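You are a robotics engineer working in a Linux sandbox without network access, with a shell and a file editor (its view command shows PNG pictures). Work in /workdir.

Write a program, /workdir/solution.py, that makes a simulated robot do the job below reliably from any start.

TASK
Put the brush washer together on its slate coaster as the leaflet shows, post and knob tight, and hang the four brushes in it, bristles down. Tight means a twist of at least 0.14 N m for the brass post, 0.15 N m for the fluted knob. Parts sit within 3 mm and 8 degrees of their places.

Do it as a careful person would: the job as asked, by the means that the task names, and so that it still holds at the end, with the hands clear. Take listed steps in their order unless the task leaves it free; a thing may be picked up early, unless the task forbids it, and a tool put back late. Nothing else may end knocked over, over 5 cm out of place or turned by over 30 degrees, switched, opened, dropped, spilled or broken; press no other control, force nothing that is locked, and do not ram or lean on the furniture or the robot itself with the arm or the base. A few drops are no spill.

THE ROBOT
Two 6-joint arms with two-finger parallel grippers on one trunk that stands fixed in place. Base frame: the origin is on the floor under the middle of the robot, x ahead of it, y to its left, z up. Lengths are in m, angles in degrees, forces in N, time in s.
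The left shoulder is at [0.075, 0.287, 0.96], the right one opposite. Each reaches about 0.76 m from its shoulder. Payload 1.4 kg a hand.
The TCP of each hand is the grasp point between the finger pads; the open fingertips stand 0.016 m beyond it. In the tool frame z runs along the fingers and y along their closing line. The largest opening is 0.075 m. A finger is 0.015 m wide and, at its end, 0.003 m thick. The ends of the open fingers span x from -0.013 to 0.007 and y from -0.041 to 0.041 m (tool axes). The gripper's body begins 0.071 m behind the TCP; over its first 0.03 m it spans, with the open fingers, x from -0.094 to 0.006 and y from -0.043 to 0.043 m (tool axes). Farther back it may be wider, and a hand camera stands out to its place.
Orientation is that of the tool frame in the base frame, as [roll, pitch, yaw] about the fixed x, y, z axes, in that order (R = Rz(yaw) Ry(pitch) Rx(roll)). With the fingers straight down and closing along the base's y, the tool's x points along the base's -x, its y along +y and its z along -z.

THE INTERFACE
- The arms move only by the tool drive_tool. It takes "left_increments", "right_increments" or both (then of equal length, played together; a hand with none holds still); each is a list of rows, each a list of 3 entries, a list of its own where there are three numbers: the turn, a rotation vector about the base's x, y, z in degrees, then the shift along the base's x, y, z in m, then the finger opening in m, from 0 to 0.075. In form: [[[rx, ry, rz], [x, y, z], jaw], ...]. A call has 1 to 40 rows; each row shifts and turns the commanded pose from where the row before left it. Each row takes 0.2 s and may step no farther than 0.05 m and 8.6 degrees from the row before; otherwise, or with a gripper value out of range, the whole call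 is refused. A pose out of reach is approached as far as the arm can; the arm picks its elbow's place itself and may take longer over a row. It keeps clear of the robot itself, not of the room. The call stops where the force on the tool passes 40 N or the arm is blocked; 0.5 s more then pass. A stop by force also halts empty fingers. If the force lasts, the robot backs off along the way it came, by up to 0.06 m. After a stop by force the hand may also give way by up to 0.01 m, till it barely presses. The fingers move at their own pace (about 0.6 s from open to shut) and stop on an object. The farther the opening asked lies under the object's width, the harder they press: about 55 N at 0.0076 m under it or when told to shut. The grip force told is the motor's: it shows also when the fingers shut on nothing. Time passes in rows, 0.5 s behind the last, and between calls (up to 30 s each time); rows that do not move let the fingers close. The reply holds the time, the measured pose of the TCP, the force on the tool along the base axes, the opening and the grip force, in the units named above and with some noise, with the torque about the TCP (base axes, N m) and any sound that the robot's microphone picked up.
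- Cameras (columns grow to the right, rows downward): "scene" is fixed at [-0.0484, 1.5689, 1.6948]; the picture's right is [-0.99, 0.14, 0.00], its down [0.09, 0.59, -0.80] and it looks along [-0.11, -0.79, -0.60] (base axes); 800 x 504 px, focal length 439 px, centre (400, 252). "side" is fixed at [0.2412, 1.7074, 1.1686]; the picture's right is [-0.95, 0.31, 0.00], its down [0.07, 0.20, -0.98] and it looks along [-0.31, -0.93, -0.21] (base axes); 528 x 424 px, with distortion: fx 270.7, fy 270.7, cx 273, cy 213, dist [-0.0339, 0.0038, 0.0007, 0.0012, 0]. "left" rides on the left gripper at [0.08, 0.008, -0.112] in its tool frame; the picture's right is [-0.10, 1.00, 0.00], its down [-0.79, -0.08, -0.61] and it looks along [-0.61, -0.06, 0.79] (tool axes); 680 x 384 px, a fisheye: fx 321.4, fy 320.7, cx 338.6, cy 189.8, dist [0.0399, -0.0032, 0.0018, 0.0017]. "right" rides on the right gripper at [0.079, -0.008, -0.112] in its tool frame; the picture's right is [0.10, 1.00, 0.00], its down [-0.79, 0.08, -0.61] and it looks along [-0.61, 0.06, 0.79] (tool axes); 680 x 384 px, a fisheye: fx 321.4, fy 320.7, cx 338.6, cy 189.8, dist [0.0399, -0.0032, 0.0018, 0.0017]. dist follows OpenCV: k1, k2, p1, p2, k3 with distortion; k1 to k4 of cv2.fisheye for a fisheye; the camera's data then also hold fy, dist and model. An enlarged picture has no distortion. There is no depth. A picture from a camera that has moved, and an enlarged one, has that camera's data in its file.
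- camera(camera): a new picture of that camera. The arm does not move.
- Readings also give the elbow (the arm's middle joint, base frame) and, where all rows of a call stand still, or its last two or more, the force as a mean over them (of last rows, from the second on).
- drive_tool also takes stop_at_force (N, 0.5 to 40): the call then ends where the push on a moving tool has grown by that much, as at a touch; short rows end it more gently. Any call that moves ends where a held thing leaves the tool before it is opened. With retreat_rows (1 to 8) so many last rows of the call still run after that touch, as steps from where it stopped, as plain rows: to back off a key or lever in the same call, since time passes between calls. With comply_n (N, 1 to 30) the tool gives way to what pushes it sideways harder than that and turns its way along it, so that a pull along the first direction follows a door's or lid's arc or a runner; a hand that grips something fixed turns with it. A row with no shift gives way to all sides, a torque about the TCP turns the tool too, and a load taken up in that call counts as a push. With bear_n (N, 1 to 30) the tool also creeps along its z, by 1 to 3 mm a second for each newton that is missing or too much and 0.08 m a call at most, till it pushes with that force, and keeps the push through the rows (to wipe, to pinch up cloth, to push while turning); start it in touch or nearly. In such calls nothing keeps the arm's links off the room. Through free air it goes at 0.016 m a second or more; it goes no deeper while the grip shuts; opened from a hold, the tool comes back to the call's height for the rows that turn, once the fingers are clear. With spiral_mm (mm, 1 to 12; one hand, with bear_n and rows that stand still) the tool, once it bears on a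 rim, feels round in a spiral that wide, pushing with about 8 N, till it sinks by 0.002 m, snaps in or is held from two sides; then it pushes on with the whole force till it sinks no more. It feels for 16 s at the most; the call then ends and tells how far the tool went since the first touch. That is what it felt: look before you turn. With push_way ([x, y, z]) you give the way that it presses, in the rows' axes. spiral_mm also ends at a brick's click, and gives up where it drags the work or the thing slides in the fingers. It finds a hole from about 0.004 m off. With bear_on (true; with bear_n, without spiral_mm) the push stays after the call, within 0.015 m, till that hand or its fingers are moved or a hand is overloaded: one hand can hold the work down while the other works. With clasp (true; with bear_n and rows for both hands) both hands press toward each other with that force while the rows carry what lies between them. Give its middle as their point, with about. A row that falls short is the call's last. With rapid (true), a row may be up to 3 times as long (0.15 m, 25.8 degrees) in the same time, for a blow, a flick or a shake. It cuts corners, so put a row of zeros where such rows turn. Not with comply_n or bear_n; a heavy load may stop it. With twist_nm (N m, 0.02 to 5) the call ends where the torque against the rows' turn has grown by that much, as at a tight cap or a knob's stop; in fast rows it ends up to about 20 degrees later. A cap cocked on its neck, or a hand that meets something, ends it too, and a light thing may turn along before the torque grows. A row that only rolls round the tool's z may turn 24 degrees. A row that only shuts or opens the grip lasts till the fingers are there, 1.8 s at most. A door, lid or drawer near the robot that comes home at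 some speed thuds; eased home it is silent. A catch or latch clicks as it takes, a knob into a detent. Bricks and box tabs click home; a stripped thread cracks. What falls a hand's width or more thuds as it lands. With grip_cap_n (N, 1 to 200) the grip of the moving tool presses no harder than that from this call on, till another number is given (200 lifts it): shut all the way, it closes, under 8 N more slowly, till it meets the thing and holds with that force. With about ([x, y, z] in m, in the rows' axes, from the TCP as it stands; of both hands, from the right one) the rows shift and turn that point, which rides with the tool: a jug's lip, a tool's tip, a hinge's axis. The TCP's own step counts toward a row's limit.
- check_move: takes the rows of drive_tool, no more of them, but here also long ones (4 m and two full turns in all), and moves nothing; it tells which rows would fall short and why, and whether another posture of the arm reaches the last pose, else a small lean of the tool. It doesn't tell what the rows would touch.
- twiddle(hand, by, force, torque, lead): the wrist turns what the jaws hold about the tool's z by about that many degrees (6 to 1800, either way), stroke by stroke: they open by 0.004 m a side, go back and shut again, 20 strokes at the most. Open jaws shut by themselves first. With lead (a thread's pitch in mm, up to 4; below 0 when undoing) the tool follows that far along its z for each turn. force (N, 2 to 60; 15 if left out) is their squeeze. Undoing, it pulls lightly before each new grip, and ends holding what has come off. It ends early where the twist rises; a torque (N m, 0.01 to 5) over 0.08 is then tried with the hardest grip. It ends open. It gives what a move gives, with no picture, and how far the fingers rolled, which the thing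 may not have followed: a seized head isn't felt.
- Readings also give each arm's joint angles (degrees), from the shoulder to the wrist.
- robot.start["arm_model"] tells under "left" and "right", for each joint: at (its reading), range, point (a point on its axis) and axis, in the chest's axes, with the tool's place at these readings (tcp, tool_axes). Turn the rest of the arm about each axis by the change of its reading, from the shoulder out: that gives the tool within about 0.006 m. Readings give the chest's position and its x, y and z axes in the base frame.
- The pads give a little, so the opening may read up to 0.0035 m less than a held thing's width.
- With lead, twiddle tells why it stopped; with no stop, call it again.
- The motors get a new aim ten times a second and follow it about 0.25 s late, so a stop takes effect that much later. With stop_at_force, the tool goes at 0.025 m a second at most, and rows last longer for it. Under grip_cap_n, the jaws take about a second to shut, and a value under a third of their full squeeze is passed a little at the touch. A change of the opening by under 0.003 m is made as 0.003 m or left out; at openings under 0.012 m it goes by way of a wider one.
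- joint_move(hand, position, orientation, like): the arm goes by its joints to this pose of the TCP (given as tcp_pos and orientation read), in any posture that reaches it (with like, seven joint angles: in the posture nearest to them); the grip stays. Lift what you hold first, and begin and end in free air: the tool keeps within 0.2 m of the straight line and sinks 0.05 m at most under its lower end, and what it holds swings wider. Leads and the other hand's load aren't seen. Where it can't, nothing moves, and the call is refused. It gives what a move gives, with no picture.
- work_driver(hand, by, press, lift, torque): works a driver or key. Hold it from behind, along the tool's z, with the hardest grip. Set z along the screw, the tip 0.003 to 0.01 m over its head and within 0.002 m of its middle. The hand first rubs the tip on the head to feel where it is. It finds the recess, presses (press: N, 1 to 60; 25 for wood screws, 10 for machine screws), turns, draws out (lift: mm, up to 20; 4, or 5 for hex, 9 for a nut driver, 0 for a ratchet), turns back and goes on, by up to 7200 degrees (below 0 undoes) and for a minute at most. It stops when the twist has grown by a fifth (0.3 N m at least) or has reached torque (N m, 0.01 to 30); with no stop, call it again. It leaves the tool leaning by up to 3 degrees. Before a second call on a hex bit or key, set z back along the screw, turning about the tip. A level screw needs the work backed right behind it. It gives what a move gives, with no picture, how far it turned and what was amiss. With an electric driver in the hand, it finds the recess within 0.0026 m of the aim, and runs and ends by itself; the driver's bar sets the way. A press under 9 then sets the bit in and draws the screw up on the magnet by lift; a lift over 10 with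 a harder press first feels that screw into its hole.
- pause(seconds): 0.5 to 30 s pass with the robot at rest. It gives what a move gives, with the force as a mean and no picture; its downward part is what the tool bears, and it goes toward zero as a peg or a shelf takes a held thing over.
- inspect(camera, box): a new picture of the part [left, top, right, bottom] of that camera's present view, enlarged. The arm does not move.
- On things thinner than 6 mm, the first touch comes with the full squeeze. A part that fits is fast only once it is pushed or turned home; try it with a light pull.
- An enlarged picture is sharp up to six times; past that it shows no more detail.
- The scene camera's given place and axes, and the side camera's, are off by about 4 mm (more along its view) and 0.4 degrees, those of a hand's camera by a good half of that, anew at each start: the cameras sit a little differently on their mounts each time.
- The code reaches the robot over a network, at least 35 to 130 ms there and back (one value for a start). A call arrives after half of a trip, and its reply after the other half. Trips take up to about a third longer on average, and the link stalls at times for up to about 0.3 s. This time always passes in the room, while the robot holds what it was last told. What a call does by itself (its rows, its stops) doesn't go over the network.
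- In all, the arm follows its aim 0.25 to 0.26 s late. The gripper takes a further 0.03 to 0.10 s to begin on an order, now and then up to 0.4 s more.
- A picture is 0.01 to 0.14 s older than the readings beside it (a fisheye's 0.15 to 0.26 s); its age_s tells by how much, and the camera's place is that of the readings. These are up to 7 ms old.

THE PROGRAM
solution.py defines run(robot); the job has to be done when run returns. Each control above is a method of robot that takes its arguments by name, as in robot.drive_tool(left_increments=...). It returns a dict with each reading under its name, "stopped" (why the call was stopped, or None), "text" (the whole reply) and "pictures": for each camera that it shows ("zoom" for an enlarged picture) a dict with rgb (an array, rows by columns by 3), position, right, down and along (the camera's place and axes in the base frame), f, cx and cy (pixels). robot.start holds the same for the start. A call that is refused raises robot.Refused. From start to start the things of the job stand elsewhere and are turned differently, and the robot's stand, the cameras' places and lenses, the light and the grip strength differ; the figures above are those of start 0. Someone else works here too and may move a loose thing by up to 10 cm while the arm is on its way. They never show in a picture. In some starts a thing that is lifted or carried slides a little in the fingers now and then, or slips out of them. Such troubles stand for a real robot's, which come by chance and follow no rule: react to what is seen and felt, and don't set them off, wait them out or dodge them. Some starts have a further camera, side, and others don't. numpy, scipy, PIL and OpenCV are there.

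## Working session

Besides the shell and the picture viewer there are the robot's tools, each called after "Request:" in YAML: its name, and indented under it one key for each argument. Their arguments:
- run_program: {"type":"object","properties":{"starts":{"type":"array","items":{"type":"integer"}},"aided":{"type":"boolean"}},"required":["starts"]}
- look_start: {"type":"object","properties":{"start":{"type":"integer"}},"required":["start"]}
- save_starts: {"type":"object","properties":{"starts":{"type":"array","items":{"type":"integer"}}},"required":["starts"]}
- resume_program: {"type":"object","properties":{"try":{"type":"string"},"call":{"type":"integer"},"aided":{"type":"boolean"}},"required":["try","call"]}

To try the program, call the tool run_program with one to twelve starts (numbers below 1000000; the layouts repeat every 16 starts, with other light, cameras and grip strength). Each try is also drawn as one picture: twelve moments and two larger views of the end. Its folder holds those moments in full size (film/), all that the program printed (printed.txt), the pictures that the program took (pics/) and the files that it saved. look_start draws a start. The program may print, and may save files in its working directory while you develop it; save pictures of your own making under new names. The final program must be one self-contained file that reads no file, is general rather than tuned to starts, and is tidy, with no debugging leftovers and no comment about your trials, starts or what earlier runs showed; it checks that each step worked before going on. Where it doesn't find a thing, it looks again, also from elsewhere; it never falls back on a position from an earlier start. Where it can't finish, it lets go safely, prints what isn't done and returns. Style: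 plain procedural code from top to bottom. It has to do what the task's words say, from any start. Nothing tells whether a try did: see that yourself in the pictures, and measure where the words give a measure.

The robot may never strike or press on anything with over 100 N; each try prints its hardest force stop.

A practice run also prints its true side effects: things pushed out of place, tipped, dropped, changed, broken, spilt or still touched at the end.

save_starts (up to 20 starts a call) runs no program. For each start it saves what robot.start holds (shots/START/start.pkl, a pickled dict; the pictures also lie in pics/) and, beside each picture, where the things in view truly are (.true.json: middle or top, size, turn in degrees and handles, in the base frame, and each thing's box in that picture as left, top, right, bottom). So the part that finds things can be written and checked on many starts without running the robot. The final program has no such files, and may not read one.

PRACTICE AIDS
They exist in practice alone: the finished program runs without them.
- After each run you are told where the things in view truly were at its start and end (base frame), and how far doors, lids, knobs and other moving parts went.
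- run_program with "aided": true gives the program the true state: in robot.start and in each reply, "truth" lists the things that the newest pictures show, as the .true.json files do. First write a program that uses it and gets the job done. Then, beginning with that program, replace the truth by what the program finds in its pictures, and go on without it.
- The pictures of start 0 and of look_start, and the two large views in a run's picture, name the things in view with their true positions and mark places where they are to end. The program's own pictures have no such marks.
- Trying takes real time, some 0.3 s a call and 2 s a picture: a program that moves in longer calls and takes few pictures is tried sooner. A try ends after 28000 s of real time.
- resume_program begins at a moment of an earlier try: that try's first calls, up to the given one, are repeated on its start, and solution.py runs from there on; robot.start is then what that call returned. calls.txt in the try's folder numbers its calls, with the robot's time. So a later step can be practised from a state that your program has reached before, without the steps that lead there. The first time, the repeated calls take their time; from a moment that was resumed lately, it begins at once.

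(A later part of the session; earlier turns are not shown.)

```bash
cd /workdir && cat src/50_motion.py src/55_finding.py
```

```text
# ---------------------------------------------------------------- moving

STICTION = vec(0.35, 0.7, 0.5, 0.6, 0.5, 0.5)


def tool_reading(reply, hand):
    roll, pitch, yaw = reply[hand + "_orientation"]
    return frame(rz(yaw) @ ry(pitch) @ rx(roll), reply[hand + "_tcp_pos"])


def take_reply(reply):
    S["reply"] = reply
    for hand in SIDE:
        note_reading(hand, tool_reading(reply, hand))
        S[hand]["width"] = max(0.0, reply[hand + "_gripper_width"])
    return reply


def in_steps(hand, poses, step, turn):
    """The poses with as many more between them as a row's limits, and a nearly stretched arm, call for."""
    fine = poses[:1]
    stretch = [1 / np.sin(np.radians(np.clip(joints(hand, T)[2] - FOREARM_RISE, 12, 90))) for T in poses]
    for A, B, change in zip(poses, poses[1:], np.diff(stretch)):
        spin = np.degrees(norm(rotvec(B[:3, :3] @ A[:3, :3].T)))
        count = int(np.ceil(max(1, norm(B[:3, 3] - A[:3, 3]) / step, spin / turn, abs(change) / 0.12)))
        fine += [between(A, B, (i + 1) / count) for i in range(count)]
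    return fine


def drive(hand, poses, jaw=None, rest=0, step=0.04, turn=8.4, **options):
    """Sends the commanded pose (as it reads) through poses, and then lets it rest for some rows."""
    arm = S[hand]
    arm["jaw"] = arm["jaw"] if jaw is None else float(np.clip(jaw, 0, 0.075))
    poses = in_steps(hand, [arm["aim"]] + poses, step, turn)
    poses += poses[-1:] * rest
    dev_leaflet(hand, poses)  # dev
    rows = [[np.degrees(rotvec(B[:3, :3] @ A[:3, :3].T)).tolist(), (B - A)[:3, 3].tolist(), arm["jaw"]]
            for A, B in zip(poses, poses[1:])]
    for first in range(0, len(rows), 40):
        reply = take_reply(S["robot"].drive_tool(**{hand + "_increments": rows[first:first + 40]}, **options))
        arm["aim"] = poses[min(first + 40, len(rows))]
        note_text(reply)  # dev
        short = re.search(r"as far as the arm can: row (\d+)", reply["text"])
        if reply["stopped"]:
            for side in SIDE:
                S[side]["aim"] = S[side]["read"]
            if "left the tool" not in reply["stopped"]:
                arm["barred"].append(pose(hand))
            raise Trouble(reply["stopped"])
        if short:
            row = first + int(short[1])
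            arm["barred"].append(true_tool(hand, poses[row])[0])
            arm["aim"] = between(poses[row - 1], poses[row], 0.5)
            if norm((arm["aim"] - arm["read"])[:3, 3]) < 0.03:
                arm["aim"] = arm["read"]
            raise Trouble("a pose was out of reach of the %s arm" % hand)


def bent(hand, read, change):
    """A pose (as it reads) after the joints have turned on by some degrees."""
    q = joints(hand, read)
    return chain(hand, q + change)[2] @ inv(chain(hand, q)[2]) @ read


def trim(hand):
    """In free air: takes any lag beyond the joints' friction for an offset, which later moves then make up for."""
    arm = S[hand]
    lag = joints(hand, arm["aim"]) - joints(hand, arm["read"])
    arm["aim"] = bent(hand, arm["read"], np.clip(lag, -STICTION, STICTION))


def set_jaw(hand, jaw):
    drive(hand, [], jaw, rest=1)


def move(hand, T, step=0.02):
    """Goes straight to a true pose, or as near it as the joints' ranges allow."""
    read = reading_for(hand, T)
    q = joints(hand, read)
    allowed = np.clip(q, LOW + [2, 2, 24, 2, 2, 2], HIGH - 2)
    drive(hand, [read if (allowed == q).all() else chain(hand, allowed)[2]], step=step)


def nudge(hand, way, spin, point=None, step=0.005):
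    """Shifts the command by way and turns it by spin about a point."""
    aim = S[hand]["aim"]
    lever = np.zeros(3) if point is None else pose(hand)[:3, 3] - point
    drive(hand, [frame(rot(spin) @ aim[:3, :3], aim[:3, 3] + way + np.cross(spin, lever))], step=step)


def settle(hand, T, within, tries=5, height=1.0):
    """Makes up for the joints' friction till the tool is at T; gives how far off it stays."""
    for turn in range(tries + 1):
        now = pose(hand)
        way, spin = (T - now)[:3, 3], rotvec(T[:3, :3] @ now[:3, :3].T)
        done = norm(way * [1, 1, 1 / height]) < within and norm(spin) < np.radians(1.2)
        if done or turn == tries or norm(S[hand]["aim"][:3, 3] - S[hand]["read"][:3, 3]) > 0.02:
            return norm(way)
        nudge(hand, way, spin * (norm(spin) > np.radians(0.6)))


def by_joints(hand, stops):
    """Poses along straight lines in joint space through the stops."""
    poses, foot = [], S[hand]["mounting"]
    for A, B in zip(stops, stops[1:]):
        a, b = joints(hand, inv(foot) @ A), joints(hand, inv(foot) @ B)
        count = int(max(norm(B[:3, 3] - A[:3, 3]) / 0.028, abs(b - a).max() / 6.5,
                        np.degrees(norm(rotvec(B[:3, :3] @ A[:3, :3].T))) / 7)) + 1
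        poses += [foot @ chain(hand, a + (b - a) * (i + 1) / count)[2] for i in range(count)]
    return poses


def raised(hand, T, height):
    """The pose at least so high, and drawn in as far as the arm's reach needs."""
    for back in np.arange(0, 0.2, 0.015):
        way = max(0, height - T[2, 3]) * UP - back * rz(azimuth(hand, T[:3, 3]))[:, 0]
        if slack(hand, shift(*way) @ T) > min(5, slack(hand, T) - 1):
            return shift(*way) @ T
    return T


def detours(hand, start, goal):
    """Stops on the way: none, then ever higher ones, then ones beside the goal, then ones ever farther aside."""
    yield []
    for z in np.arange(min(start[2, 3], goal[2, 3]) + 0.02, 1.15, 0.025):
        yield [raised(hand, start, z), raised(hand, goal, z)]
    for distance, turn in itertools.product((0.08, 0.14), range(0, 360, 30)):
        beside = shift(*rz(turn) @ vec(distance, 0, 0.02)) @ goal
        if slack(hand, beside) > 4:
            yield [raised(hand, start, beside[2, 3]), beside]
    first, last = raised(hand, start, 0.93), raised(hand, goal, 0.93)
    a, b = joints(hand, first), joints(hand, last)
    for aside in np.random.default_rng(0).normal(size=(400, 6)) * np.linspace(8, 40, 400)[:, None]:
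        way = [chain(hand, a + (b - a) * t + aside)[2] for t in (0.25, 0.75)]
        if all(slack(hand, T) > 4 and T[2, 3] > 0.9 and T[0, 3] < NEAR and T[2, 2] < 0 for T in way):
            yield [first, *way, last]


def route(hand, goal, jaw, margin=0.02):
    """The simplest way to the goal that keeps the margin, or failing that the clearest one; None if there is none."""
    start, room, load = pose(hand), surroundings(hand), load_of(hand)
    ends = [(T, clearance(hand, T, jaw, room, load)) for T in (start, goal)]
    best = -0.6 * margin, None
    for way in detours(hand, start, goal):
        poses, worst = by_joints(hand, [start] + way + [goal]), 1
        for T in poses[::3] + poses[1::3] + poses[2::3]:
            wanted = min([margin] + [gap - 0.002 + 0.15 * norm(T[:3, 3] - end[:3, 3]) for end, gap in ends])
            worst = min(worst, clearance(hand, T, jaw, room, load) - wanted)
            if worst < best[0]:
                break
        if worst >= 0:
            return poses
        best = max(best, (worst, poses), key=cost)
    log("  no clear route", best[0])  # dev
    return best[1]


def park_pose(hand):
    return frame(attitude(45 * SIDE[hand], 20), vec(0.3, 0.53 * SIDE[hand], 1.0))


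def park(hand):
    travel(hand, [park_pose(hand)], may_park=False)


def travel(hand, goals, jaw=None, may_park=True):
    """Takes the hand through free air to the first of some true poses that it can get to; the other arm makes way."""
    width = S[hand]["width"] if jaw is None else max(jaw, S[hand]["width"])
    for goal in goals:
        arm_only = dict(surroundings(hand), things={})
        if may_park and any(
                clearance(hand, T, width, arm_only) < min(0.03, clearance(hand, T, width, dict(arm_only, arm=None)))
                for T in by_joints(hand, [pose(hand), goal])[::-2]):
            park(OTHER[hand])
        poses = route(hand, goal, width)
        if poses:
            drive(hand, [reading_for(hand, T) for T in poses], jaw, rest=1, step=0.05)
            return trim(hand)
    raise Trouble("no clear way for the %s arm" % hand)


def begin(robot):
    S.clear()
    THINGS.clear()
    S.update(robot=robot, x=np.zeros(0), P=np.zeros((0, 0)), bare=0, aside=0 * UP)
    for hand, side in SIDE.items():
        read, pic = tool_reading(robot.start, hand), robot.start["pictures"][hand]
        S[hand] = {"states": new_states(ARM_SPREAD), "read": read, "aim": read, "jaw": 0.075, "holds": None,
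                   "barred": [], "lens": {key: value for key, value in pic.items() if key != "rgb"},
                   "mount": inv(read) @ camera_pose(pic)}
        along = unit([-0.609, -0.0597 * side, 0.791])
        down = unit(np.cross(along, [-0.0975 * side, 0.9952, 0]))
        mount = frame(np.stack([np.cross(down, along), down, along], 1), [0.0795, 0.0077 * side, -0.1121])
        put("camera " + hand, hand, mount, spread(0.2, [1.5, 1.5, 3.2]))
        put("fingers " + hand, hand, np.eye(4), np.zeros(6))
    anchor_room()
    take_reply(robot.start)


# ---------------------------------------------------------------- finding things

LOOKOUTS = [vec(x, y * side, TABLE) for x, y in ((0.42, 0.1), (0.42, 0.4), (0.27, 0.1), (0.56, 0.2), (0.27, 0.4),
                                                 (0.54, 0.45)) for side in (1, -1)]
CELL = 0.003
GRID = np.stack(np.meshgrid(np.arange(0.1, 0.9, CELL), np.arange(-0.8, 0.8, CELL), [TABLE]), -1)[:, :, 0]
# How a part's colour differs from the table's (log red over green, log green over blue) and by how much that varies,
# then in mm the radius of its patch of colour and the height of that patch along its axis.
LOOKS = {"coaster": (-0.17, -0.22, 0.13, 66, 20), "pot": (-0.15, -0.22, 0.15, 48, 50),
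         "sieve": (-0.12, -0.2, 0.13, 38, 9), "holder": (0.73, -0.13, 0.3, 32, 8), "post": (0.17, 0.66, 0.3, 16, 40),
         "brush": (-0.44, -0.64, 0.3, 12, 116), "knob": (-0.1, -0.21, 0.13, 14, 10)}


def views(hand, point, slant, room):
    """Poses over the near part of the table from which a hand's camera sees a point over the fingertips, best first."""
    options, tilts = [], slant + vec(-30, -15, 0, 15)
    for turn, tilt, distance in itertools.product(range(-90, 91, 15), tilts, (0.26, 0.32, 0.38, 0.46)):
        R = attitude(azimuth(hand, point) + turn, tilt)
        eye = point - distance * R @ ry(-22)[:, 2]
        T = frame(R, eye - R @ THINGS["camera " + hand]["at"][:3, 3])
        if T[2, 3] > 0.9 and T[0, 3] < NEAR and slack(hand, T) > 6 and clearance(hand, T, 0.075, room) > 0.03:
            blocked = max(0, 0.04 - gap_between(beads([eye, point], 0.02), room["arm"]))
            options.append((distance / 0.1 + blocked / 0.008 + (turn / 60) ** 2 + ((tilt - slant) / 20) ** 2, T))
    return sorted(options, key=cost)


def watch(point, slant):
    """Points the camera of a free hand at a point; gives that hand, or None."""
    for hand in sorted(SIDE, key=lambda side: -SIDE[side] * point[1]):
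        options = [] if S[hand]["holds"] else views(hand, point, slant, surroundings(hand))
        if options:
            travel(hand, [T for _, T in options[:4]], 0.075)
            return hand


def likeness(tint, colour, vague):
    return np.exp(-(((tint - colour) / vague) ** 2).sum(2) ** 2)


def table_map(hand, pic):
    """The picture's colours laid out on the table, less the table's own, and where nothing known hides it."""
    points = apply(inv(pose("camera " + hand)), GRID)
    u = pixels(pic, points)
    seen = inside(pic, u, 8) & (np.linalg.norm(points, axis=2) < 0.6)
    seen[seen] = unhidden(points[seen], {name: Z for name, Z in scene_from(hand).items() if name != "block"}, -4)
    tint = -np.diff(sample(pic["log"], u), axis=2)
    middle = seen & (abs(GRID[..., 0] - 0.42) < 0.14) & (abs(GRID[..., 1]) < 0.55)
    return tint - np.median(tint[middle] if middle.sum() > 500 else tint.reshape(-1, 2), axis=0), seen


def patches(tint, seen, name):
    """Points of the table behind patches that look like a part, each with its long way, likeliest first."""
    def share(image, inner, outer):
        steps = np.arange(-int(outer * MM / CELL), int(outer * MM / CELL) + 1) * CELL / MM
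        r = np.hypot(steps, steps[:, None])
        ring = (r >= inner) & (r <= outer)
        total, weight = (cv2.filter2D(v.astype(np.float32), -1, ring / ring.sum()) for v in (image, seen))
        return total / np.maximum(weight, 0.6)

    *colour, vague, radius, _ = LOOKS[kind(name)]
    own = likeness(tint, colour, vague) * seen + 1e-9
    merit = share(own, 0, radius) * share(likeness(tint, 0, 0.14) * seen, radius + 8, radius + 25)
    least = max(0.15, 0.6 * merit.max())
    for _ in range(4):
        point = GRID[np.unravel_index(merit.argmax(), merit.shape)]
        if merit.max() < least:
            break
        near = np.linalg.norm(GRID - point, axis=2) < radius * MM + 0.018
        way = heading(np.linalg.eigh(np.cov(GRID[near].T, aweights=own[near]))[1][:, -1])
        if kind(name) in ("post", "brush"):
            near = (abs((GRID - point) @ rz(way)) < [0.08, 0.018, 1]).all(2)
            point = np.average(GRID[near], 0, own[near])
        merit[near] = 0
        yield point, way


def rests(name, way):
    """The ways in which a part may rest: how it is turned, the height of its foot and its doubt in mm, how unlikely."""
    def lying(rise):
        return [rz(way + turn) @ ry(90 - rise) for turn in (0, 180)]

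    upright = [rz(turn) for turn in range(0, SYMMETRY.get(name, 1), 15)]
    options = [(upright, 0, 0.15, 0)]
    if kind(name) == "brush":
        options = [(lying(0), 15, 5, 0)]
    if name == "knob":
        options += [([rx(180)], 17, 0.15, 0.08), ([rz(turn) @ ry(90) for turn in range(0, 360, 30)], 13, 0.15, 0.08)]
    if name == "post":
        options = [(upright, 5, 3, 0), (lying(0), 7.5, 0.7, 0.02)]
    if name == "post" and known("block"):
        options += [(upright, 24, 1, 0.02), (lying(-20), 34, 6, 0.05), (lying(17), 8, 6, 0.05)]
    return [(R, *rest) for turns, *rest in options for R in turns]


def suppose(hand, name, point, way, R, foot, doubt):
    """Takes a part to rest where the camera sees it in front of a point of the table."""
    eye, middle = pose("camera " + hand)[:3, 3], R[:, 2] * LOOKS[kind(name)][4] * MM
    point = point + (eye - point) * (foot * MM + middle[2]) / (eye[2] - TABLE)
    put(name, None, frame(R, point - middle), spread(0, 0))
    loosen(name, spread(0, [50, 50, 0]), frame())
    pin(skew(unit(apply(inv(pose(name)), eye))) @ relative([name], "camera " + hand)[1][3:], MM)
    turn = 6 * (name in SYMMETRY or abs(R[2, 2]) < 0.5)
    place = [10, 2, doubt] if kind(name) in ("post", "brush") else [4, 4, doubt]
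    loosen(name, spread([0.7 * doubt, 0.7 * doubt, turn], place), frame(rz(way), point))
    if name == "post" and foot == 5:
        put("block", name, shift(z=-0.006), spread(0, 0))
        attach("block", None)


def discover(hand, pic, name, shown):
    """Looks all over a picture for a part whose place isn't known, and tries each likely patch in a close-up."""
    def merit(rest, picture):
        recall(before)
        suppose(hand, name, point, way, *rest[:3])
        scene = scene_from(hand)
        whole = len(visible_outline(name, {name: scene[name]}, outline_step(picture, scene[name]))[0])
        if len(edges_in(picture, name, scene)[0]) < max(25, shown * whole):
            return 0
        return best_fit(hand, picture, [name], 1)["merit"] - rest[3]

    before = remembered()
    for point, way in patches(*table_map(hand, pic), name):
        if merit(max(rests(name, way), key=lambda rest: merit(rest, pic)), pic) > 0.33:
            zoom = close_up(hand, name)
            merit(max(rests(name, way), key=lambda rest: merit(rest, zoom)), zoom)
            if min(best_fit(hand, zoom, [name])["match"].values()) > 0.65 and measure(hand, zoom, [name]):
                log("found", name, pose(name)[:3, 3] / MM, pose(name)[:3, 2])  # dev
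                return
            show(hand, zoom, [name], best_fit(hand, zoom, [name]))  # dev
    recall(before)


def search(names, first=()):
    """Looks from one place after another, always at the points first, till all these parts are found."""
    for count, (slant, point) in enumerate(itertools.product((0, 25, 45), [*first, *LOOKOUTS])):
        if count >= len(first) and all(map(known, names)):
            return
        hand = watch(point, slant)
        if hand:
            pic = take_picture(hand)
            measure(hand, pic, ["fingers " + hand], 1)
            measure(hand, pic, [name for name in ["coaster"] + STEPS if known(name) and not THINGS[name]["on"]], 1)
            tint, seen = table_map(hand, pic)
            S["bare"] = S["bare"] + seen * (likeness(tint, 0, 0.2) - 0.5)
            for name in names:
                if not known(name):
                    discover(hand, pic, name, 0.8 - slant / 80 - 0.3 * (name == "coaster"))
    raise Trouble("could not find the " + ", the ".join(name for name in names if not known(name)))


def cells(points):
    return (points[:, :2] - GRID[0, 0, :2]) / CELL


def area_round(names, margin):
    """Which cells of the table's map lie between some things, or within a margin (mm) of them."""
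    corners = cells(np.concatenate([extent(name, pose(name), margin) for name in names]))
    return cv2.fillConvexPoly(np.zeros(GRID.shape[:2], np.uint8), cv2.convexHull(corners.astype(np.int32)), 1) > 0


def free_table():
    """Where things can be put down.

    The floor and the brushes' rest may have the table's colour, so only the table between the parts is relied on.
    """
    parts = ["coaster"] + STEPS
    corners = np.concatenate([extent(name, pose(name), 15) for name in parts])
    amid = ((GRID > corners.min(0)) & (GRID < corners.max(0)))[..., :2].all(2)
    bare = np.any([S["bare"] > 0] + [area_round([name], 25) for name in parts], axis=0)
    return amid & bare & ~area_round(BRUSHES, 20)


def survey():
    """Measures each camera against its own fingers, and finds all parts."""
    for hand in filter(None, [watch(point, 0) for point in LOOKOUTS[:2]]):
        measure(hand, take_picture(hand), ["fingers " + hand])
        measure(hand, take_picture(hand, apply(pose(hand), [(0, 0.045, 0.01), (0, -0.045, 0.01)])), ["fingers " + hand])
    search(["coaster", "pot", "sieve", "holder", "post", *BRUSHES, "knob"], LOOKOUTS[:4])
    S["table"] = free_table()
```

```bash
cd /workdir && cat src/60_handling.py src/62_placing.py
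```

```text
# ---------------------------------------------------------------- planning how to carry a part

# Per part, in mm: its width in the grip, the fingers' play round it, how far beyond the TCP its axis lies,
# and the height of that point (of the holder and the knob: of the fingertips).
GRIP = {"pot": (8, 24, 4, 46), "sieve": (18, 20, 6, 32), "post": (16, 22, 4, 40), "holder": (22, 22, 8, 12),
        "knob": (26, 22, 8, 2.5), "brush": (11.5, 16, 7, 134)}
# What it sits on, and in mm: at what height, at what height it first meets it, and at what height it is let go.
SEAT = {"pot": ("coaster", 16, 23, 16), "sieve": ("pot", 4, 56, 4), "post": ("pot", 44, 55, 49),
        "holder": ("post", 52, 85, 52), "knob": ("post", 74, 85, 81), "brush": ("holder", -66, 10, -61)}
# What is measured together with it.
LANDMARKS = {"pot": ["coaster"], "sieve": ["pot", "coaster"], "post": ["pot", "coaster"], "holder": ["post", "pot"],
             "knob": ["pot", "coaster"], "brush": ["holder", "pot"]}


def opening(name):
    width, play = GRIP[kind(name)][:2]
    return (width + play) * MM


def grip_height(name):
    return GRIP[kind(name)][3] + THINGS[name].get("higher", 0)


def grasp(name, lean, spin):
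    """The tool's pose in a part's frame, its fingers leaning so far from the part's axis."""
    depth, height = GRIP[kind(name)][2], grip_height(name)
    if kind(name) in ("holder", "knob"):
        height += (16 - depth) * np.cos(np.radians(lean)) + 6 * abs(np.sin(np.radians(lean)))
    return frame(attitude(spin, lean), (0, 0, height * MM)) @ shift(z=-depth * MM)


def off_table(name, T):
    """The tool's pose, raised a little if the fingertips would touch the table."""
    corners = apply(T, [(x, y * (opening(name) / 2 + 0.003), 0.016) for x in (0.006, -0.007) for y in (-1, 1)])
    return shift(z=float(np.clip(TABLE + 1.2 * MM - corners[:, 2].min(), 0, 0.01))) @ T


def grip_pose(name, at, lean, spin):
    return off_table(name, at @ grasp(name, lean, spin))


def seat(name, lift=0.0):
    """Where a part belongs, or that far above."""
    on, height = SEAT[kind(name)][:2]
    x, y = RINGS[THINGS[name]["ring"]] if kind(name) == "brush" else (0, 0)
    return shift(*S["aside"]) @ pose(on) @ shift(x * MM, y * MM, height * MM + lift)


def entry(name):
    return (SEAT[kind(name)][2] - SEAT[kind(name)][1]) * MM


def release(name):
    return (SEAT[kind(name)][3] - SEAT[kind(name)][1]) * MM


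def withdrawn(T):
    return shift(z=0.02) @ T @ shift(z=-0.03)


def cost_of(hand, poses, jaw, room):
    """How awkward it is to pass through these poses; infinite where it can't be done."""
    free = gap = 1e3
    for T in poses:
        free = min(free, slack(hand, T))
        if free < 3:
            return np.inf
    for T in poses:
        gap = min(gap, clearance(hand, T, jaw, room))
        if gap < 0.001:
            return np.inf
    q = joints(hand, poses[0])
    narrow = max(0, 16 - free) / 6 + max(0, 7 - free) / 2 + max(0, 12 - gap / MM) / 6 + max(0, 4 - gap / MM) / 2
    return narrow + (q[5] / 80) ** 2 + ((q[4] - 90) / 50) ** 2


def leans(name, at, backward=False):
    """By how much the fingers may lean from a part's axis; backward too, if it is only to be put down again."""
    if at[2, 2] > 0.7 and kind(name) != "brush":
        return range(-40 if backward else 10, 65, 5)
    return [*range(20 if at[2, 2] > 0.3 else 55, 130, 5), *range(-125, -50 if backward else -125, 10)]


def best_take(hand, name, at, lean, room):
    """The cost and the spin of the best way to take a part that is at a pose."""
    options = [(np.inf, 0)]
    level = heading(at[2, :2] * -1)
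    for spin in range(30, 390, 60) if name == "post" and at[2, 2] > 0.7 else level + np.arange(0, 360, 15):
        T = grip_pose(name, at, lean, spin)
        if T[2, 2] < -0.4 and abs(T[2, 1]) < 0.3:
            poses = [T, T @ shift(z=-0.03), T @ shift(z=-0.06), shift(z=0.04) @ T]
            options.append((cost_of(hand, poses, opening(name), room) + (T[2, 1] / 0.25) ** 2, spin))
    return min(options)


def ways_in(hand, name, G, room, step=15):
    """The ways to put in a part that is held at G, best first: each with its cost and the pose above the place."""
    options = []
    for yaw in range(0, 360, step):
        T = frame(rz(yaw - heading(G[:3, 1])), seat(name, release(name))[:3, 3]) @ G
        poses = [T, shift(z=entry(name) - release(name) + 0.02) @ T, withdrawn(T)]
        options.append((cost_of(hand, poses, (GRIP[kind(name)][0] + 10) * MM, room), poses[1]))
    return sorted(options, key=cost)


def give_cost(hand, name, lean, room):
    return cost(ways_in(hand, name, grasp(name, lean, 0), room)[0])


def lean_cost(name, lean):
    return ((lean - (65 if kind(name) == "brush" else 20)) / 25) ** 2


def give_costs(name):
    rooms = {hand: surroundings(hand, [name], other_arm=False) for hand in SIDE}
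    return {(hand, lean): give_cost(hand, name, lean, rooms[hand]) + lean_cost(name, lean)
            for hand in SIDE for lean in leans(name, pose(name))}


def plan_carry(name, at, gives):
    """The cost, hand, lean and spin of the best way to carry a part from a pose to its place."""
    best = np.inf, None, None, None
    for (hand, lean), give in sorted(gives.items(), key=lambda item: item[1]):
        if give < best[0]:
            take, spin = best_take(hand, name, at, lean, surroundings(hand, [name], other_arm=False))
            best = min(best, (take + give, hand, lean, spin), key=cost)
    return best


def on_table(name, R, x, y):
    """The pose of a part that rests on the table, turned so, with its grip over a point."""
    at = frame(R, vec(x, y, 0) - R[:, 2] * grip_height(name) * MM)
    return shift(z=TABLE - extent(name, at)[:, 2].min()) @ at


def free_spots(hand, name, R, G):
    """Places on the table where a hand can put down a part that it holds at G, best first, with their costs."""
    room, now, spots = surroundings(hand, [name], other_arm=False), pose(name), []
    bare = cv2.distanceTransform(S["table"].astype(np.uint8), cv2.DIST_L2, 3) * CELL
    for x, y, turn in itertools.product(np.arange(0.27, NEAR, 0.04), np.arange(-0.52, 0.53, 0.04), range(0, 360, 30)):
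        at = on_table(name, rz(turn) @ R, x, y)
        T = at @ G
        if apply(T, -HAND)[0] < NEAR and slack(hand, T) > 8 and slack(hand, shift(z=0.04) @ T) > 8:
            balls = thing_balls(name, at)
            gap = min([sample(bare, cells(balls)[None]).min()]
                      + [gap_to_thing(balls, *item) for item in room["things"].items()])
            if gap > 0.02:
                q = joints(hand, T)
                spots.append((max(0, 0.05 - gap) / 0.02 + norm((at - now)[:2, 3]) / 0.4 + (q[5] / 90) ** 2, at))
    return sorted(spots, key=cost)


def plan_relay(name, gives):
    """The cost, hand, lean and spin for taking a part, and where to put it down for a better grip."""
    best = np.inf, None, None, None, None
    for hand in SIDE:
        room = surroundings(hand, [name], other_arm=False)
        takes = {lean: best_take(hand, name, pose(name), lean, room) for lean in leans(name, pose(name), True)}
        lean = min(takes, key=lambda lean: cost(takes[lean]) + max(0, 10 - lean) / 25)
        take, spin = takes[lean]
        if take < best[0]:
            G = inv(pose(name)) @ grip_pose(name, pose(name), lean, spin)
            spots = free_spots(hand, name, pose(name)[:3, :3], G)
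            few = dict(sorted(gives.items(), key=lambda item: item[1])[:6])
            for total, at in spots[::len(spots) // 60 + 1]:
                total += take + cost_of(hand, [off_table(name, at @ G)], opening(name), room)
                if total + min(few.values()) < best[0]:
                    best = min(best, (total + plan_carry(name, at, few)[0], hand, lean, spin, at), key=cost)
    return best


# ---------------------------------------------------------------- taking and putting down

def in_hand(hand, name):
    """Takes a part to be gripped, and so to lie midway between the pads."""
    THINGS[name]["resting"] = pose(name)[:3, :3]
    attach(name, hand)
    at = THINGS[name]["at"]
    point = apply(at, inv(at)[2, 3] * UP)
    at = shift(y=-point[1]) @ turn_about(point, swing(at[:3, 2], at[:3, 2] * [1, 0, 1])) @ at
    if name == "post":
        at = at @ frame(rz(wrap(heading(at[1]) - 30 * (S[hand]["width"] > 0.0163), 60)))
    put(name, hand, at, np.zeros(6))
    loosen(name, spread([0.5, 1.5, 0.5], [1.2, 0.3, 1.2]), pose(hand))
    S[hand]["holds"] = name


def gripping(hand, name):
    return -5 < S[hand]["width"] / MM - GRIP[kind(name)][0] < 3


def check_hold(hand, name):
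    """Measures how a part sits in the fingers, where it may have slid."""
    if not (gripping(hand, name) and look_widely(hand, name, (SLIDE, 3 * SLIDE, spread(7, 4)), pose(hand))):
        raise Trouble("the %s is not in the hand as it should be" % name)


def confirm(hand, name):
    """Makes sure that a part is still where it was, or near there."""
    allowances = spread([0, 0, 1], [0.5, 0.5, 0]), spread([2, 2, 6], [8, 8, 2])
    if not look_widely(hand, name, allowances, frame(p=pose(name)[:3, 3])):
        THINGS[name]["lost"] = True
        raise Trouble("the %s is not where it was" % name)


def lift_clear(hand, name, height):
    """Raises a held part by so much, or as far as it takes to get it off the washer."""
    sideways, upward, _ = miss(name)
    move(hand, shift(z=max(height, (entry(name) - upward + 0.02) * (sideways < 0.07))) @ pose(hand), step=0.012)


def pick(hand, name, lean, spin):
    travel(hand, [grip_pose(name, pose(name), lean, spin) @ shift(z=-0.06)], opening(name))
    confirm(hand, name)
    T = grip_pose(name, pose(name), lean, spin)
    if slack(hand, T) < 0 or clearance(hand, T, opening(name), surroundings(hand, [name])) < -0.003:
        raise Trouble("the %s can't be taken as planned" % name)
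    move(hand, T @ shift(z=-0.014))
    confirm(hand, name)
    if settle(hand, grip_pose(name, pose(name), lean, spin), 1.2 * MM) > 0.006:
        THINGS[name]["lost"] = True
        raise Trouble("the fingers can't get round the " + name)
    set_jaw(hand, 0)
    log("gripped", name, S[hand]["width"], logo(inv(grip_pose(name, pose(name), lean, spin)) @ pose(hand)) * ([57.3] * 3 + [1000] * 3))  # dev
    if not gripping(hand, name):
        set_jaw(hand, opening(name))
        THINGS[name]["lost"] = True
        raise Trouble("the fingers missed the " + name)
    in_hand(hand, name)
    lift_clear(hand, name, 0.04)
    check_hold(hand, name)


def let_go(hand, name):
    S[hand]["holds"] = None
    attach(name, None)
    set_jaw(hand, (GRIP[kind(name)][0] + 10) * MM)
    move(hand, withdrawn(pose(hand)))


def set_down(hand, name, at):
    """Puts a held part on the table."""
    def over(height):
        return off_table(name, shift(z=height) @ at @ inv(pose(name)) @ pose(hand))

    travel(hand, [over(0.035)])
    loosen(name, SLIDE, pose(hand))
    look(hand, name)
    move(hand, over(0.015))
    for height in (0.004, 0, -0.002):
        nudge(hand, (over(height) - pose(hand))[:3, 3], rotvec(over(0)[:3, :3] @ pose(hand)[:3, :3].T), step=0.002)
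    drive(hand, [], (GRIP[kind(name)][0] + 4) * MM, rest=6)
    let_go(hand, name)
    put(name, None, on_table(name, at[:3, :3], *apply(pose(name), grip_height(name) * MM * UP)[:2]), spread(2.5, 3))
    confirm(hand, name)


def put_aside(hand, name):
    """Puts a held part on a free spot of the table, resting as it did before."""
    spots = free_spots(hand, name, THINGS[name]["resting"], inv(pose(name)) @ pose(hand))
    if not spots:
        raise Trouble("no room to put the %s down" % name)
    set_down(hand, name, spots[0][1])


def fetch(name):
    """Takes a part in a grip that will do for putting it in its place, by way of the table if need be."""
    for _ in range(3):
        gives = give_costs(name)
        direct = plan_carry(name, pose(name), gives)
        relay = plan_relay(name, gives) if cost(direct) > 4 else direct
        log("plan", name, direct, relay[:4])  # dev
        if cost(min(direct, relay, key=cost)) == np.inf:
            break
        if cost(direct) <= cost(relay):
            return pick(direct[1], name, *direct[2:])
        pick(relay[1], name, *relay[2:4])
        set_down(relay[1], name, relay[4])
    THINGS[name]["lost"] = True
    raise Trouble("no way to carry the " + name)


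# ---------------------------------------------------------------- putting parts together

def miss(name):
    """How far a part is from its place: sideways (a brush at its collar), upward and in degrees."""
    off = inv(seat(name)) @ pose(name)
    collar = np.clip(0.071 - off[2, 3], 0, 0.071) * (kind(name) == "brush")
    return norm(apply(off, collar * UP)[:2]), off[2, 3], angle(off[:3, 2], UP)


def look_at_joint(eye, name):
    """Measures a part together with what it goes on; tells whether the part was seen."""
    below = LANDMARKS[kind(name)]
    if THINGS[name]["on"] in SIDE:
        loosen(name, 0.1 * SLIDE, pose(THINGS[name]["on"]))
    pic = take_picture(eye, np.concatenate([extent(part, pose(part), 3) for part in (name, below[below[0] == "post"])]))
    seen = measure_parts(eye, pic, [name] + below)
    if not set(seen) & set(below):
        THINGS["coaster"]["lost"] = True
        raise Trouble("the coaster is not where it was")
    return name in seen and ("holder" in seen or name not in BRUSHES)


def look_at_held(eye, name):
    if not look_at_joint(eye, name):
        raise Trouble("the %s is not to be seen over its place" % name)


def side_views(eye, name):
    """Poses from which a free hand sees the tip of a held brush and its ring: those across the best, and the best."""
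    ring, room, options = seat(name, entry(name))[:3, 3], surroundings(eye), []
    room["arm"] = np.concatenate([room["arm"], room["arm"] - [0, 0, 0.09, 0]])
    points = np.array([ring + rz(a) @ vec(0.007, 0, z) for a in range(0, 360, 45) for z in (0, 0.002, 0.04)])
    for awkward, T in views(eye, ring, 45, room):
        view = inv(T @ THINGS["camera " + eye]["at"])
        scene = {other: view @ pose(other) for other in STEPS + ["fingers " + OTHER[eye]] if other != name}
        options.append((awkward + 8 * (1 - unhidden(apply(view, points), scene, 0.3).mean()), T,
                        unit((ring - inv(view)[:3, 3]) * [1, 1, 0])))
    if not options:
        raise Trouble("the other hand has no view of the ring")
    best = sorted(options, key=cost)
    across = sorted(options, key=lambda option: cost(option) + 8 * (option[2] @ best[0][2]) ** 2)
    log("views %.1f %.1f apart %.0f" % (best[0][0], across[0][0], angle(best[0][2], across[0][2])), best[0][1][:3, 3], across[0][1][:3, 3])  # dev
    return across, best


def step_to(hand, name, lift):
    """Moves a held part upright over its place, to so far above it."""
    now, goal = pose(name), seat(name, lift)
    spin = rotvec(swing(now[:3, 2], goal[:3, 2]))
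    nudge(hand, (goal - now)[:3, 3], spin * (norm(spin) > np.radians(0.5)), now[:3, 3])
    off = inv(seat(name)) @ pose(name)  # dev
    log("   step", "%.1f" % (lift / MM), off[:3, 3] / MM, "%.1f" % miss(name)[2], "lag", (S[hand]["aim"] - S[hand]["read"])[:3, 3] / MM, S["reply"][hand + "_ft_force"])  # dev


def line_up(hand, eye, name):
    """Brings a held part to just over where it enters."""
    within = (1.5 if kind(name) in ("brush", "pot") else 0.9) * MM
    for lifts in ((0.012, 0.008), (0.005, 0.003), (0.002,), (0.002,), (0.002,), ()):
        look_at_held(eye, name)
        if len(lifts) < 2 and miss(name)[0] < within:
            return
        for lift in lifts:
            step_to(hand, name, entry(name) + lift)


def lower_to(hand, eye, name, lift):
    """Lets a held part down, pressing only lightly; tells whether it got there."""
    for _ in range(3):
        step_to(hand, name, lift)
        if miss(name)[1] < lift + 0.0015:
            break
    loosen("pot" if name != "pot" else "coaster", spread(0, [0.3, 0.3, 0]))
    look_at_held(eye, name)
    log("   lowered", "%.1f" % (lift / MM), np.array(miss(name)) * [1000, 1000, 1])  # dev
    return miss(name)[1] < lift + (0.005 if lift > release(name) + 0.005 and lift < entry(name) - 0.008 else 0.0028)


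def insert(hand, eye, name):
    """Lines a part up and lets it down into its place; tells whether it went in.

    A picture tells distance least well, so where the part meets an edge, it is tried a little farther and nearer.
    """
    first, last = entry(name) - 0.0045, release(name) - 0.001
    lifts = np.linspace(first, last, 1 + int(np.ceil((first - last - 0.001) / 0.025)))
    sight = unit((pose(name) - pose("camera " + eye))[:3, 3] * [1, 1, 0])
    try:
        for farther in (0, 0, 1, -1, 2, -2, 0):
            S["aside"] = farther * (0.6 if eye == hand else 3) * MM * sight
            line_up(hand, eye, name)
            hover = S[hand]["aim"]
            if all(lower_to(hand, eye, name, lift) and miss(name)[0] < 0.004 for lift in lifts):
                return True
            drive(hand, [shift(z=0.012) @ hover], step=0.012)
        return False
    finally:
        S["aside"] = 0 * UP


def take_as_seated(name, most=0.0):
    """Takes a part to be in its place, or on its thread at most so far above."""
    on, lift = SEAT[kind(name)][0], float(np.clip(miss(name)[1], 0, most))
    turn = heading((inv(pose(on)) @ pose(name))[:3, 0])
    play = {"pot": 0.8, "sieve": 0.4, "holder": 0.4, "brush": 1.0}.get(kind(name), 0.1)
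    put(name, on, inv(pose(on)) @ seat(name, lift) @ frame(rz(turn)),
        spread([0.2, 0.2, 2 * (name in SYMMETRY)], [play, play, 0.2 + lift / MM / 4]))


def check_seat(eye, name):
    """Tells whether a part that was let go sits in its place; if not, it counts as loose or as lost."""
    before, top = pose(name), release(name) * (name in THREADED)
    take_as_seated(name, top)
    loosen(name, spread([1.5, 1.5, 0], [1, 1, 1.5]), seat(name, 0.071 * (kind(name) == "brush")))
    THINGS[name]["lost"] = False
    seen = look_at_joint(eye, name)
    sideways, upward, tilt = miss(name)
    log("placed", name, seen, np.array(miss(name)) * [1000, 1000, 1])  # dev
    if seen and sideways < 0.006 and upward < top + 0.0028 and tilt < 7:
        take_as_seated(name, top)
        return True
    put(name, None, pose(name) if seen else before, spread(3, 3))
    THINGS[name]["lost"] = not seen
    return False


def put_in(hand, name):
    """Puts a held part in its place, or on its thread."""
    options = ways_in(hand, name, inv(pose(name)) @ pose(hand), surroundings(hand, [name], other_arm=False), 5)
    if cost(options[0]) == np.inf:
        put_aside(hand, name)
        raise Trouble("the %s could not be put in with that grip" % name)
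    travel(hand, [over for awkward, over in options[:12:3] if awkward < np.inf])
    check_hold(hand, name)
    eye = OTHER[hand] if kind(name) == "brush" else hand
    for options in side_views(eye, name) if eye != hand else []:
        travel(eye, [option[1] for option in options[:5]], 0.075, may_park=False)
        look_at_held(eye, name)
        step_to(hand, name, entry(name) + 0.015)
    if not insert(hand, eye, name):
        put_aside(hand, name)
        raise Trouble("the %s does not go in" % name)
    let_go(hand, name)
    if not check_seat(eye, name):
        THINGS[name]["lost"] = True
        raise Trouble("the %s does not sit in its place" % name)


def choose_ring(name):
    """Gives a brush the free ring that would be hardest to get at once the others are taken."""
    taken = [THINGS[other]["ring"] for other in BRUSHES if THINGS[other]["on"] == "holder"]
    hand = min(SIDE, key=lambda side: norm(pose(name)[:3, 3] - arm_base(side)))
    room, places, hardness = surroundings(hand, [name], other_arm=False), {}, {}
    for ring in set(range(4)) - set(taken):
        THINGS[name]["ring"] = ring
        places[ring] = seat(name)
    for ring in places:
        THINGS[name]["ring"] = ring
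        things = {**room["things"], **{"brush in %d" % other: at for other, at in places.items() if other != ring}}
        hardness[ring] = sum(min(9, give_cost(hand, name, lean, dict(room, things=things))) for lean in (65, 85))
    THINGS[name]["ring"] = max(hardness, key=hardness.get)
    log("rings", hardness)  # dev
```

```bash
cd /workdir && cat src/70_screwing.py src/80_main.py src/90_dev.py
```

```text
# ---------------------------------------------------------------- screwing

THREADED = ("post", "knob")
PITCH = 1.25 * MM
GIVE = vec(0.72, 0.8, 0.9, 6.1, 6.1, 5.9)
LIGHT, FIRM = 2.5, 19.0


def wrench(name, lean, yaw):
    """The tool's pose for turning a part that stands on its thread."""
    return frame(p=pose(name)[:3, 3] - 3 * MM * (name == "knob") * UP) @ grasp(name, lean, yaw)


def turning_jaw(name):
    return (GRIP[name][0] + 15) * MM


def pressing(hand, T, push):
    """The command that makes the soft joints (GIVE: degrees per N m) push straight down with the tool at T."""
    read = reading_for(hand, T)
    points, axes, nominal = chain(hand, joints(hand, read))
    return bent(hand, read, GIVE * (np.cross(apply(nominal, 0.005 * UP) - points, -push * UP) * axes).sum(1))


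def can_turn(hand, name, T, push, room):
    if slack(hand, T) < 6 or clearance(hand, T, turning_jaw(name), room) < 0.004:
        return False
    command = pressing(hand, T, push)
    return slack(hand, command) > 6 and gap_to_trunk(hand_balls(command, 0.03)) > 0.003


def plan_strokes(name, push, span):
    """The hand, the part, the lean, and the headings (up to span apart) between which it can be turned."""
    options = []
    for hand, lean in itertools.product(SIDE, (0, 10, 20, 30, 40)):
        room = surroundings(hand, [name], other_arm=False)
        middle = azimuth(hand, pose(name)[:3, 3])
        yaws = np.array([yaw for yaw in middle + np.arange(-100, 101, 10)
                         if can_turn(hand, name, wrench(name, lean, yaw), push, room)])
        run = max(np.split(yaws, np.flatnonzero(np.diff(yaws) > 11) + 1), key=len)
        if len(run) > 4:
            width = min(span, run[-1] - run[0])
            centre = np.clip(middle, run[0] + width / 2, run[-1] - width / 2)
            near = norm((pose(hand) - pose(name))[:3, 3]) < 0.12
            free = slack(hand, withdrawn(wrench(name, lean, centre)))
            if free > 5:
                options.append((abs(lean - 12) + 3 * max(0, 20 - free) - width / 2 - 8 * near,
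                                hand, name, lean, centre - width / 2, centre + width / 2))
    if not options:
        raise Trouble("no way to turn the " + name)
    log("strokes", min(options))  # dev
    return min(options)[1:]


def yaw_of(hand):
    return heading(pose(hand)[:3, 1]) - 90


def sweep(hand, name, lean, start, end, step, push=0.0, **options):
    """Swings the hand round the part's axis."""
    yaws = np.linspace(start, end, int(abs(end - start) / step) + 2)[1:]
    drive(hand, [pressing(hand, wrench(name, lean, yaw), push) for yaw in yaws], turn=step + 0.3, step=0.05, **options)


def look_at_thread(hand, name):
    if not look_at_joint(hand, name):
        THINGS[name]["lost"] = True
        raise Trouble("the %s is not to be seen on its thread" % name)


def approach_thread(hand, name, lean, low, high):
    travel(hand, [withdrawn(wrench(name, lean, (low + high) / 2))], turning_jaw(name))
    look_at_thread(hand, name)
    move(hand, wrench(name, lean, (low + high) / 2))


def leave_thread(hand, name, lean, low, high):
    sweep(hand, name, lean, low, (low + high) / 2, 8)
    move(hand, withdrawn(pose(hand)))


def stroke(hand, name, lean, low, high, push):
    """Grips the part near the heading high and turns it toward low; gives the turn and the twist that was felt."""
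    spare = (high - heading(pose(name)[:3, 0]) + 38) % 60 - 8
    start = high - (spare if name == "post" and high - spare - low > 40 else 0)
    sweep(hand, name, lean, start + wrap(yaw_of(hand) - start + 90) - 90, start, 20, rapid=True, rest=1)
    look_at_thread(hand, name)
    trim(hand)
    settle(hand, wrench(name, lean, start), 1.3 * MM, height=2, tries=3)
    set_jaw(hand, 0)
    yaw, twists = start, []
    try:
        if not gripping(hand, name):
            raise Trouble("the fingers missed the " + name)
        ramp = [push] if push == LIGHT else np.linspace(push / 4, push, 4)
        drive(hand, [pressing(hand, wrench(name, lean, start), part) for part in ramp], step=0.012)
        for end in np.linspace(start, low, 2 if push == LIGHT else 6)[1:]:
            sweep(hand, name, lean, yaw, end, 8 if push == LIGHT else 5, push)
            yaw = end
            twists.append(S["reply"][hand + "_wrist_torque"][2])
    finally:
        if push > LIGHT:
            drive(hand, [pressing(hand, wrench(name, lean, yaw), push * k / 4) for k in (3, 2, 1, 0)], step=0.012)
        set_jaw(hand, turning_jaw(name))
    turn = (start - yaw_of(hand) + 30) % 360 - 30
    sunk = min(max(miss(name)[1], 0), turn / 360 * PITCH)
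    THINGS[name]["at"] = THINGS[name]["at"] @ frame(rz(-turn), (0, 0, -sunk))
    loosen(name, spread([0, 0, 4 * (name == "post")], [0, 0, 0.25]))
    loosen("pot", spread([0.05, 0.05, 0], [0.5, 0.5, 0.02]))
    loosen("coaster", spread(0, [0.3, 0.3, 0]))
    log("   stroke %.0f" % turn, "push", push, "twist", twists, "h %.2f" % (miss(name)[1] / MM), dev_turns())  # dev
    return turn, float(np.mean(twists[-3:]))


def screw_home(name):
    """Runs a part down its thread, then tightens it while pressing the pot into the coaster so that it holds."""
    plan = plan_strokes(name, LIGHT, 190)
    approach_thread(*plan)
    left = (miss(name)[1] / PITCH + 0.1) * 360
    while left > 0 or miss(name)[1] > 0.5 * MM:
        if left < -3 * 360:
            raise Trouble("the %s does not go down its thread" % name)
        left -= max(20, stroke(*plan, LIGHT)[0])
    firm_plan = plan_strokes(name, FIRM, 130)
    if firm_plan[:3] != plan[:3]:
        leave_thread(*plan)
        approach_thread(*firm_plan)
    checkpoint(name + "down")  # dev
    if not any(stroke(*firm_plan, FIRM)[1] > 0.3 for _ in range(6)):
        raise Trouble("the %s does not get tight" % name)
    leave_thread(*firm_plan)
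    look_at_thread(firm_plan[0], name)
    if miss(name)[1] > 0.0015:
        raise Trouble("the %s is tight before it is down" % name)
    take_as_seated(name)
    if name == "knob":
        measure_turn(firm_plan[0], close_up(firm_plan[0], "holder"), "holder")


# ---------------------------------------------------------------- the job

def back_away(hand):
    """After a mishap: draws a hand clear, and notes if its part has slipped out."""
    name = S[hand]["holds"]
    drive(hand, [], rest=3)
    if name and gripping(hand, name):
        return lift_clear(hand, name, 0.02 * (pose(hand)[2, 3] < 0.9))
    if name:
        S[hand]["holds"] = None
        attach(name, None)
        THINGS[name]["lost"] = True
    if pose(hand)[2, 3] < 0.95:
        move(hand, raised(hand, withdrawn(pose(hand)), 0.88))


def find_again(name):
    """Looks for a lost part in its place if it was lost near there, and then on the table."""
    last = pose(name)[:3, 3] * [1, 1, 0] + TABLE * UP
    for slant in (30, 50) if name != "coaster" and norm((last - pose("coaster")[:3, 3])[:2]) < 0.06 else ():
        eye = watch(seat(name)[:3, 3], slant)
        if eye and (check_seat(eye, name) or known(name)):
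            return
    search([name], [last])


def install(name):
    """Sees one part into its place, taking up the work again from where a mishap left it."""
    for attempt in range(10):
        try:
            for hand in SIDE if attempt else []:
                back_away(hand)
                if S[hand]["holds"] and attempt % 2 == 0:
                    put_aside(hand, S[hand]["holds"])
            for part in ("coaster", name):
                if THINGS[part]["lost"]:
                    find_again(part)
            if THINGS[name]["on"] is None:
                if name in BRUSHES:
                    THINGS[name]["higher"] = (0, 0, -16, 14, -30)[attempt % 5]
                    choose_ring(name)
                fetch(name)
            if THINGS[name]["on"] in SIDE:
                put_in(THINGS[name]["on"], name)
            checkpoint(name.replace(" ", ""))  # dev
            if name in THREADED:
                screw_home(name)
                checkpoint(name + "tight")  # dev
            return
        except (Trouble, S["robot"].Refused) as trouble:
            print("%s: %s" % (name, trouble))
            log("TROUBLE", name, trouble)  # dev
            checkpoint("trouble%d" % S["reply"]["clock"])  # dev
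    raise Trouble("gave up on the " + name)


def stand_clear(hand):
    """Puts down what the hand may still hold, and takes it out of the way."""
    for step in (lambda: S[hand]["holds"] and put_aside(hand, S[hand]["holds"]), lambda: park(hand)):
        try:
            step()
        except (Trouble, S["robot"].Refused) as trouble:
            print("While clearing the %s hand: %s" % (hand, trouble))


def run(robot):
    begin(robot)
    left = list(STEPS)
    try:
        survey()
        checkpoint("survey")  # dev
        while left:
            install(left[0])
            left.pop(0)
        print("The brush washer is together and the four brushes hang in it.")
    except (Trouble, robot.Refused) as trouble:
        print("Stopped: %s. Not done: %s." % (trouble, ", ".join(left)))
    for hand in SIDE:
        stand_clear(hand)


import pickle, time
from PIL import Image
np.set_printoptions(precision=2, suppress=True, linewidth=220)
DEV = {"n": 0, "t0": time.time(), "file": None}


def log(*a):
    if DEV["file"] is None:
        DEV["file"] = open("log.txt", "w")
    print("[%4.0f|%4.0f]" % (S.get("reply", {}).get("clock", 0), time.time() - DEV["t0"]), *a, file=DEV["file"], flush=True)


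def note_text(reply):
    for line in reply["text"].splitlines():
        if not re.match(r"(clock|chest|truth|(left|right)(_| joints allow))", line):
            log("  TEXT", line[:300])


def show(hand, pic, names, result):
    DEV["n"] += 1
    img = ((pic["rgb"] / 255.) ** 0.7 * 255).astype(np.uint8).copy()
    for name in names:
        u, good = result["dev"][name]
        for p, g in zip(u, good):
            cv2.circle(img, tuple((p * 16).astype(int)), 11, (0, 255, 0) if g > .4 else (255, 0, 255), -1, cv2.LINE_AA, 4)
    Image.fromarray(img[::-1, ::-1]).save("fit%03d.jpg" % DEV["n"], quality=88)
    exp = relative(names, "camera " + hand)[0]
    log("  fit%03d" % DEV["n"], hand, "x%.1f" % (pic["f"] / 321), "sur %.0f" % result["surprise"], " | ".join(
        "%s %.2f/%d d%.1fmm %.1fdeg" % (n, result["match"][n], len(result["dev"][n][0]), norm(a[:3, 3] - b[:3, 3]) / MM, angle(a[:3, 2], b[:3, 2]))
        for n, a, b in zip(names, exp, result["poses"])))


def truth(word, reply=None):
    return [t for t in (reply or S["robot"].start)["truth"] if word in t["name"]]


def put_truth():
    for name, word in (("coaster", "coaster"), ("pot", "pot"), ("sieve", "sieve"), ("holder", "holder"), ("knob", "knob"), ("post", "brass")):
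        t = truth(word)[0]
        put(name, None, frame(rz(t["yaw"] + 30 * (name == "post")), t["centre"][:2] + [t["foot_top_z"][0]]),
            spread([1, 1, 3] if name == "post" else [.05, .05, 2 * (name == "holder")], [1, 1, .1]))
    put("block", "post", shift(z=-0.006), spread(0, 0))
    attach("block", None)
    for i, t in enumerate(truth("wash")):
        R = rz(t["yaw"] + 90) @ ry(90)
        put(BRUSHES[i], None, frame(R, np.array(t["centre"]) - R[:, 2] * 0.085), spread([1, 1, 0], 1))


WORDS = {"post": "brass", "brush": "wash", "block": "block"}
CENTRE = {"coaster": 11.5, "pot": 28, "sieve": 20, "post": 42.5, "holder": 11, "knob": 9.5, "brush": 85, "block": 12}


def against_truth(names):
    if not DEV.get("truth"):
        return
    out = []
    for n in names:
        if kind(n) in CENTRE:
            c = apply(pose(n), [0, 0, CENTRE[kind(n)] * MM])
            ts = [t for t in DEV["truth"] if WORDS.get(kind(n), kind(n)) in t["name"]]
            if ts:
                t = min(ts, key=lambda t: norm(c - t["centre"]))
                out.append("%s %s z%.0f tilt %.0f/%s yaw %s" % (n, np.round((c - t["centre"]) / MM), t["foot_top_z"][0] / MM, angle(pose(n)[:3, 2], UP), t["tilt"], t["yaw"]))
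    if out: log("         truth:", " | ".join(out))


def checkpoint(tag):
    state = {k: v for k, v in S.items() if k not in ("robot", "reply")}
    pickle.dump((state, THINGS, S["reply"]["clock"]), open("ck_%s.pkl" % tag, "wb"))
    log("CHECKPOINT", tag, "clock", S["reply"]["clock"])


def restore(robot, blob):
    import base64, zlib
    state, things, _ = pickle.loads(zlib.decompress(base64.b64decode(blob)))
    S.update(state, robot=robot, reply=robot.start)
    THINGS.update(things)
    take_reply(robot.start)


def dev_turns():
    t = {w: [x for x in S["reply"].get("truth", []) if w in x["name"]] for w in ("knob", "holder", "brass", "pot", "coaster")}
    return " ".join("%s %.0f/%d/%.0f" % (w, v[0]["yaw"], v[0]["tilt"], v[0]["foot_top_z"][0] / MM) for w, v in t.items() if v)


def dump_case(hand, pic, names, results):
    if len(results) > 1 and pic["f"] > 400:
        DEV["case"] = DEV.get("case", 0) + 1
        log("  case%03d" % DEV["case"], names, ["/".join("%.2f" % v for v in r["match"].values()) + " s%.0f" % r["surprise"] for r in results])
        if DEV["case"] < 60:
            state = {k: v for k, v in S.items() if k not in ("robot", "reply", "bare")}
            pickle.dump((state, THINGS, hand, {k: v for k, v in pic.items() if k not in ("log", "field", "soft")}, names, DEV.get("truth")), open("case%03d.pkl" % DEV["case"], "wb"))


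def dev_leaflet(hand, poses):
    for t in (DEV.get("truth") or []) + S["reply"].get("truth", []):
        if t["name"] == "leaflet": DEV["leaflet"] = t
    t = DEV.get("leaflet")
    if t:
        d = rz(wrap(t["yaw"] + 90, 180))[:, 0]
        up = d * 0.5 + UP * 0.866
        B = frame(np.stack([up, np.cross(np.cross(up, rz(90) @ d), up), np.cross(up, rz(90) @ d)], 1), np.array(t["centre"]) * [1, 1, 0] - 0.0965 * d + TABLE * UP + 0.15 * up)
        gap = 1
        for T in poses[::2] + poses[-1:]:
            balls = hand_balls(true_tool(hand, T)[0], S[hand]["jaw"])
            q = np.maximum(abs(apply(inv(B), balls[:, :3])) - [0.15, 0.21, 0.002], 0)
            gap = min(gap, (np.linalg.norm(q, axis=1) - balls[:, 3]).min())
        if gap < min(0.03, DEV.get("leaf_gap", 1) - 0.002):
            DEV["leaf_gap"] = gap
            log("LEAFLET gap %.0f mm" % (gap / MM), hand, poses[-1][:3, 3])
```

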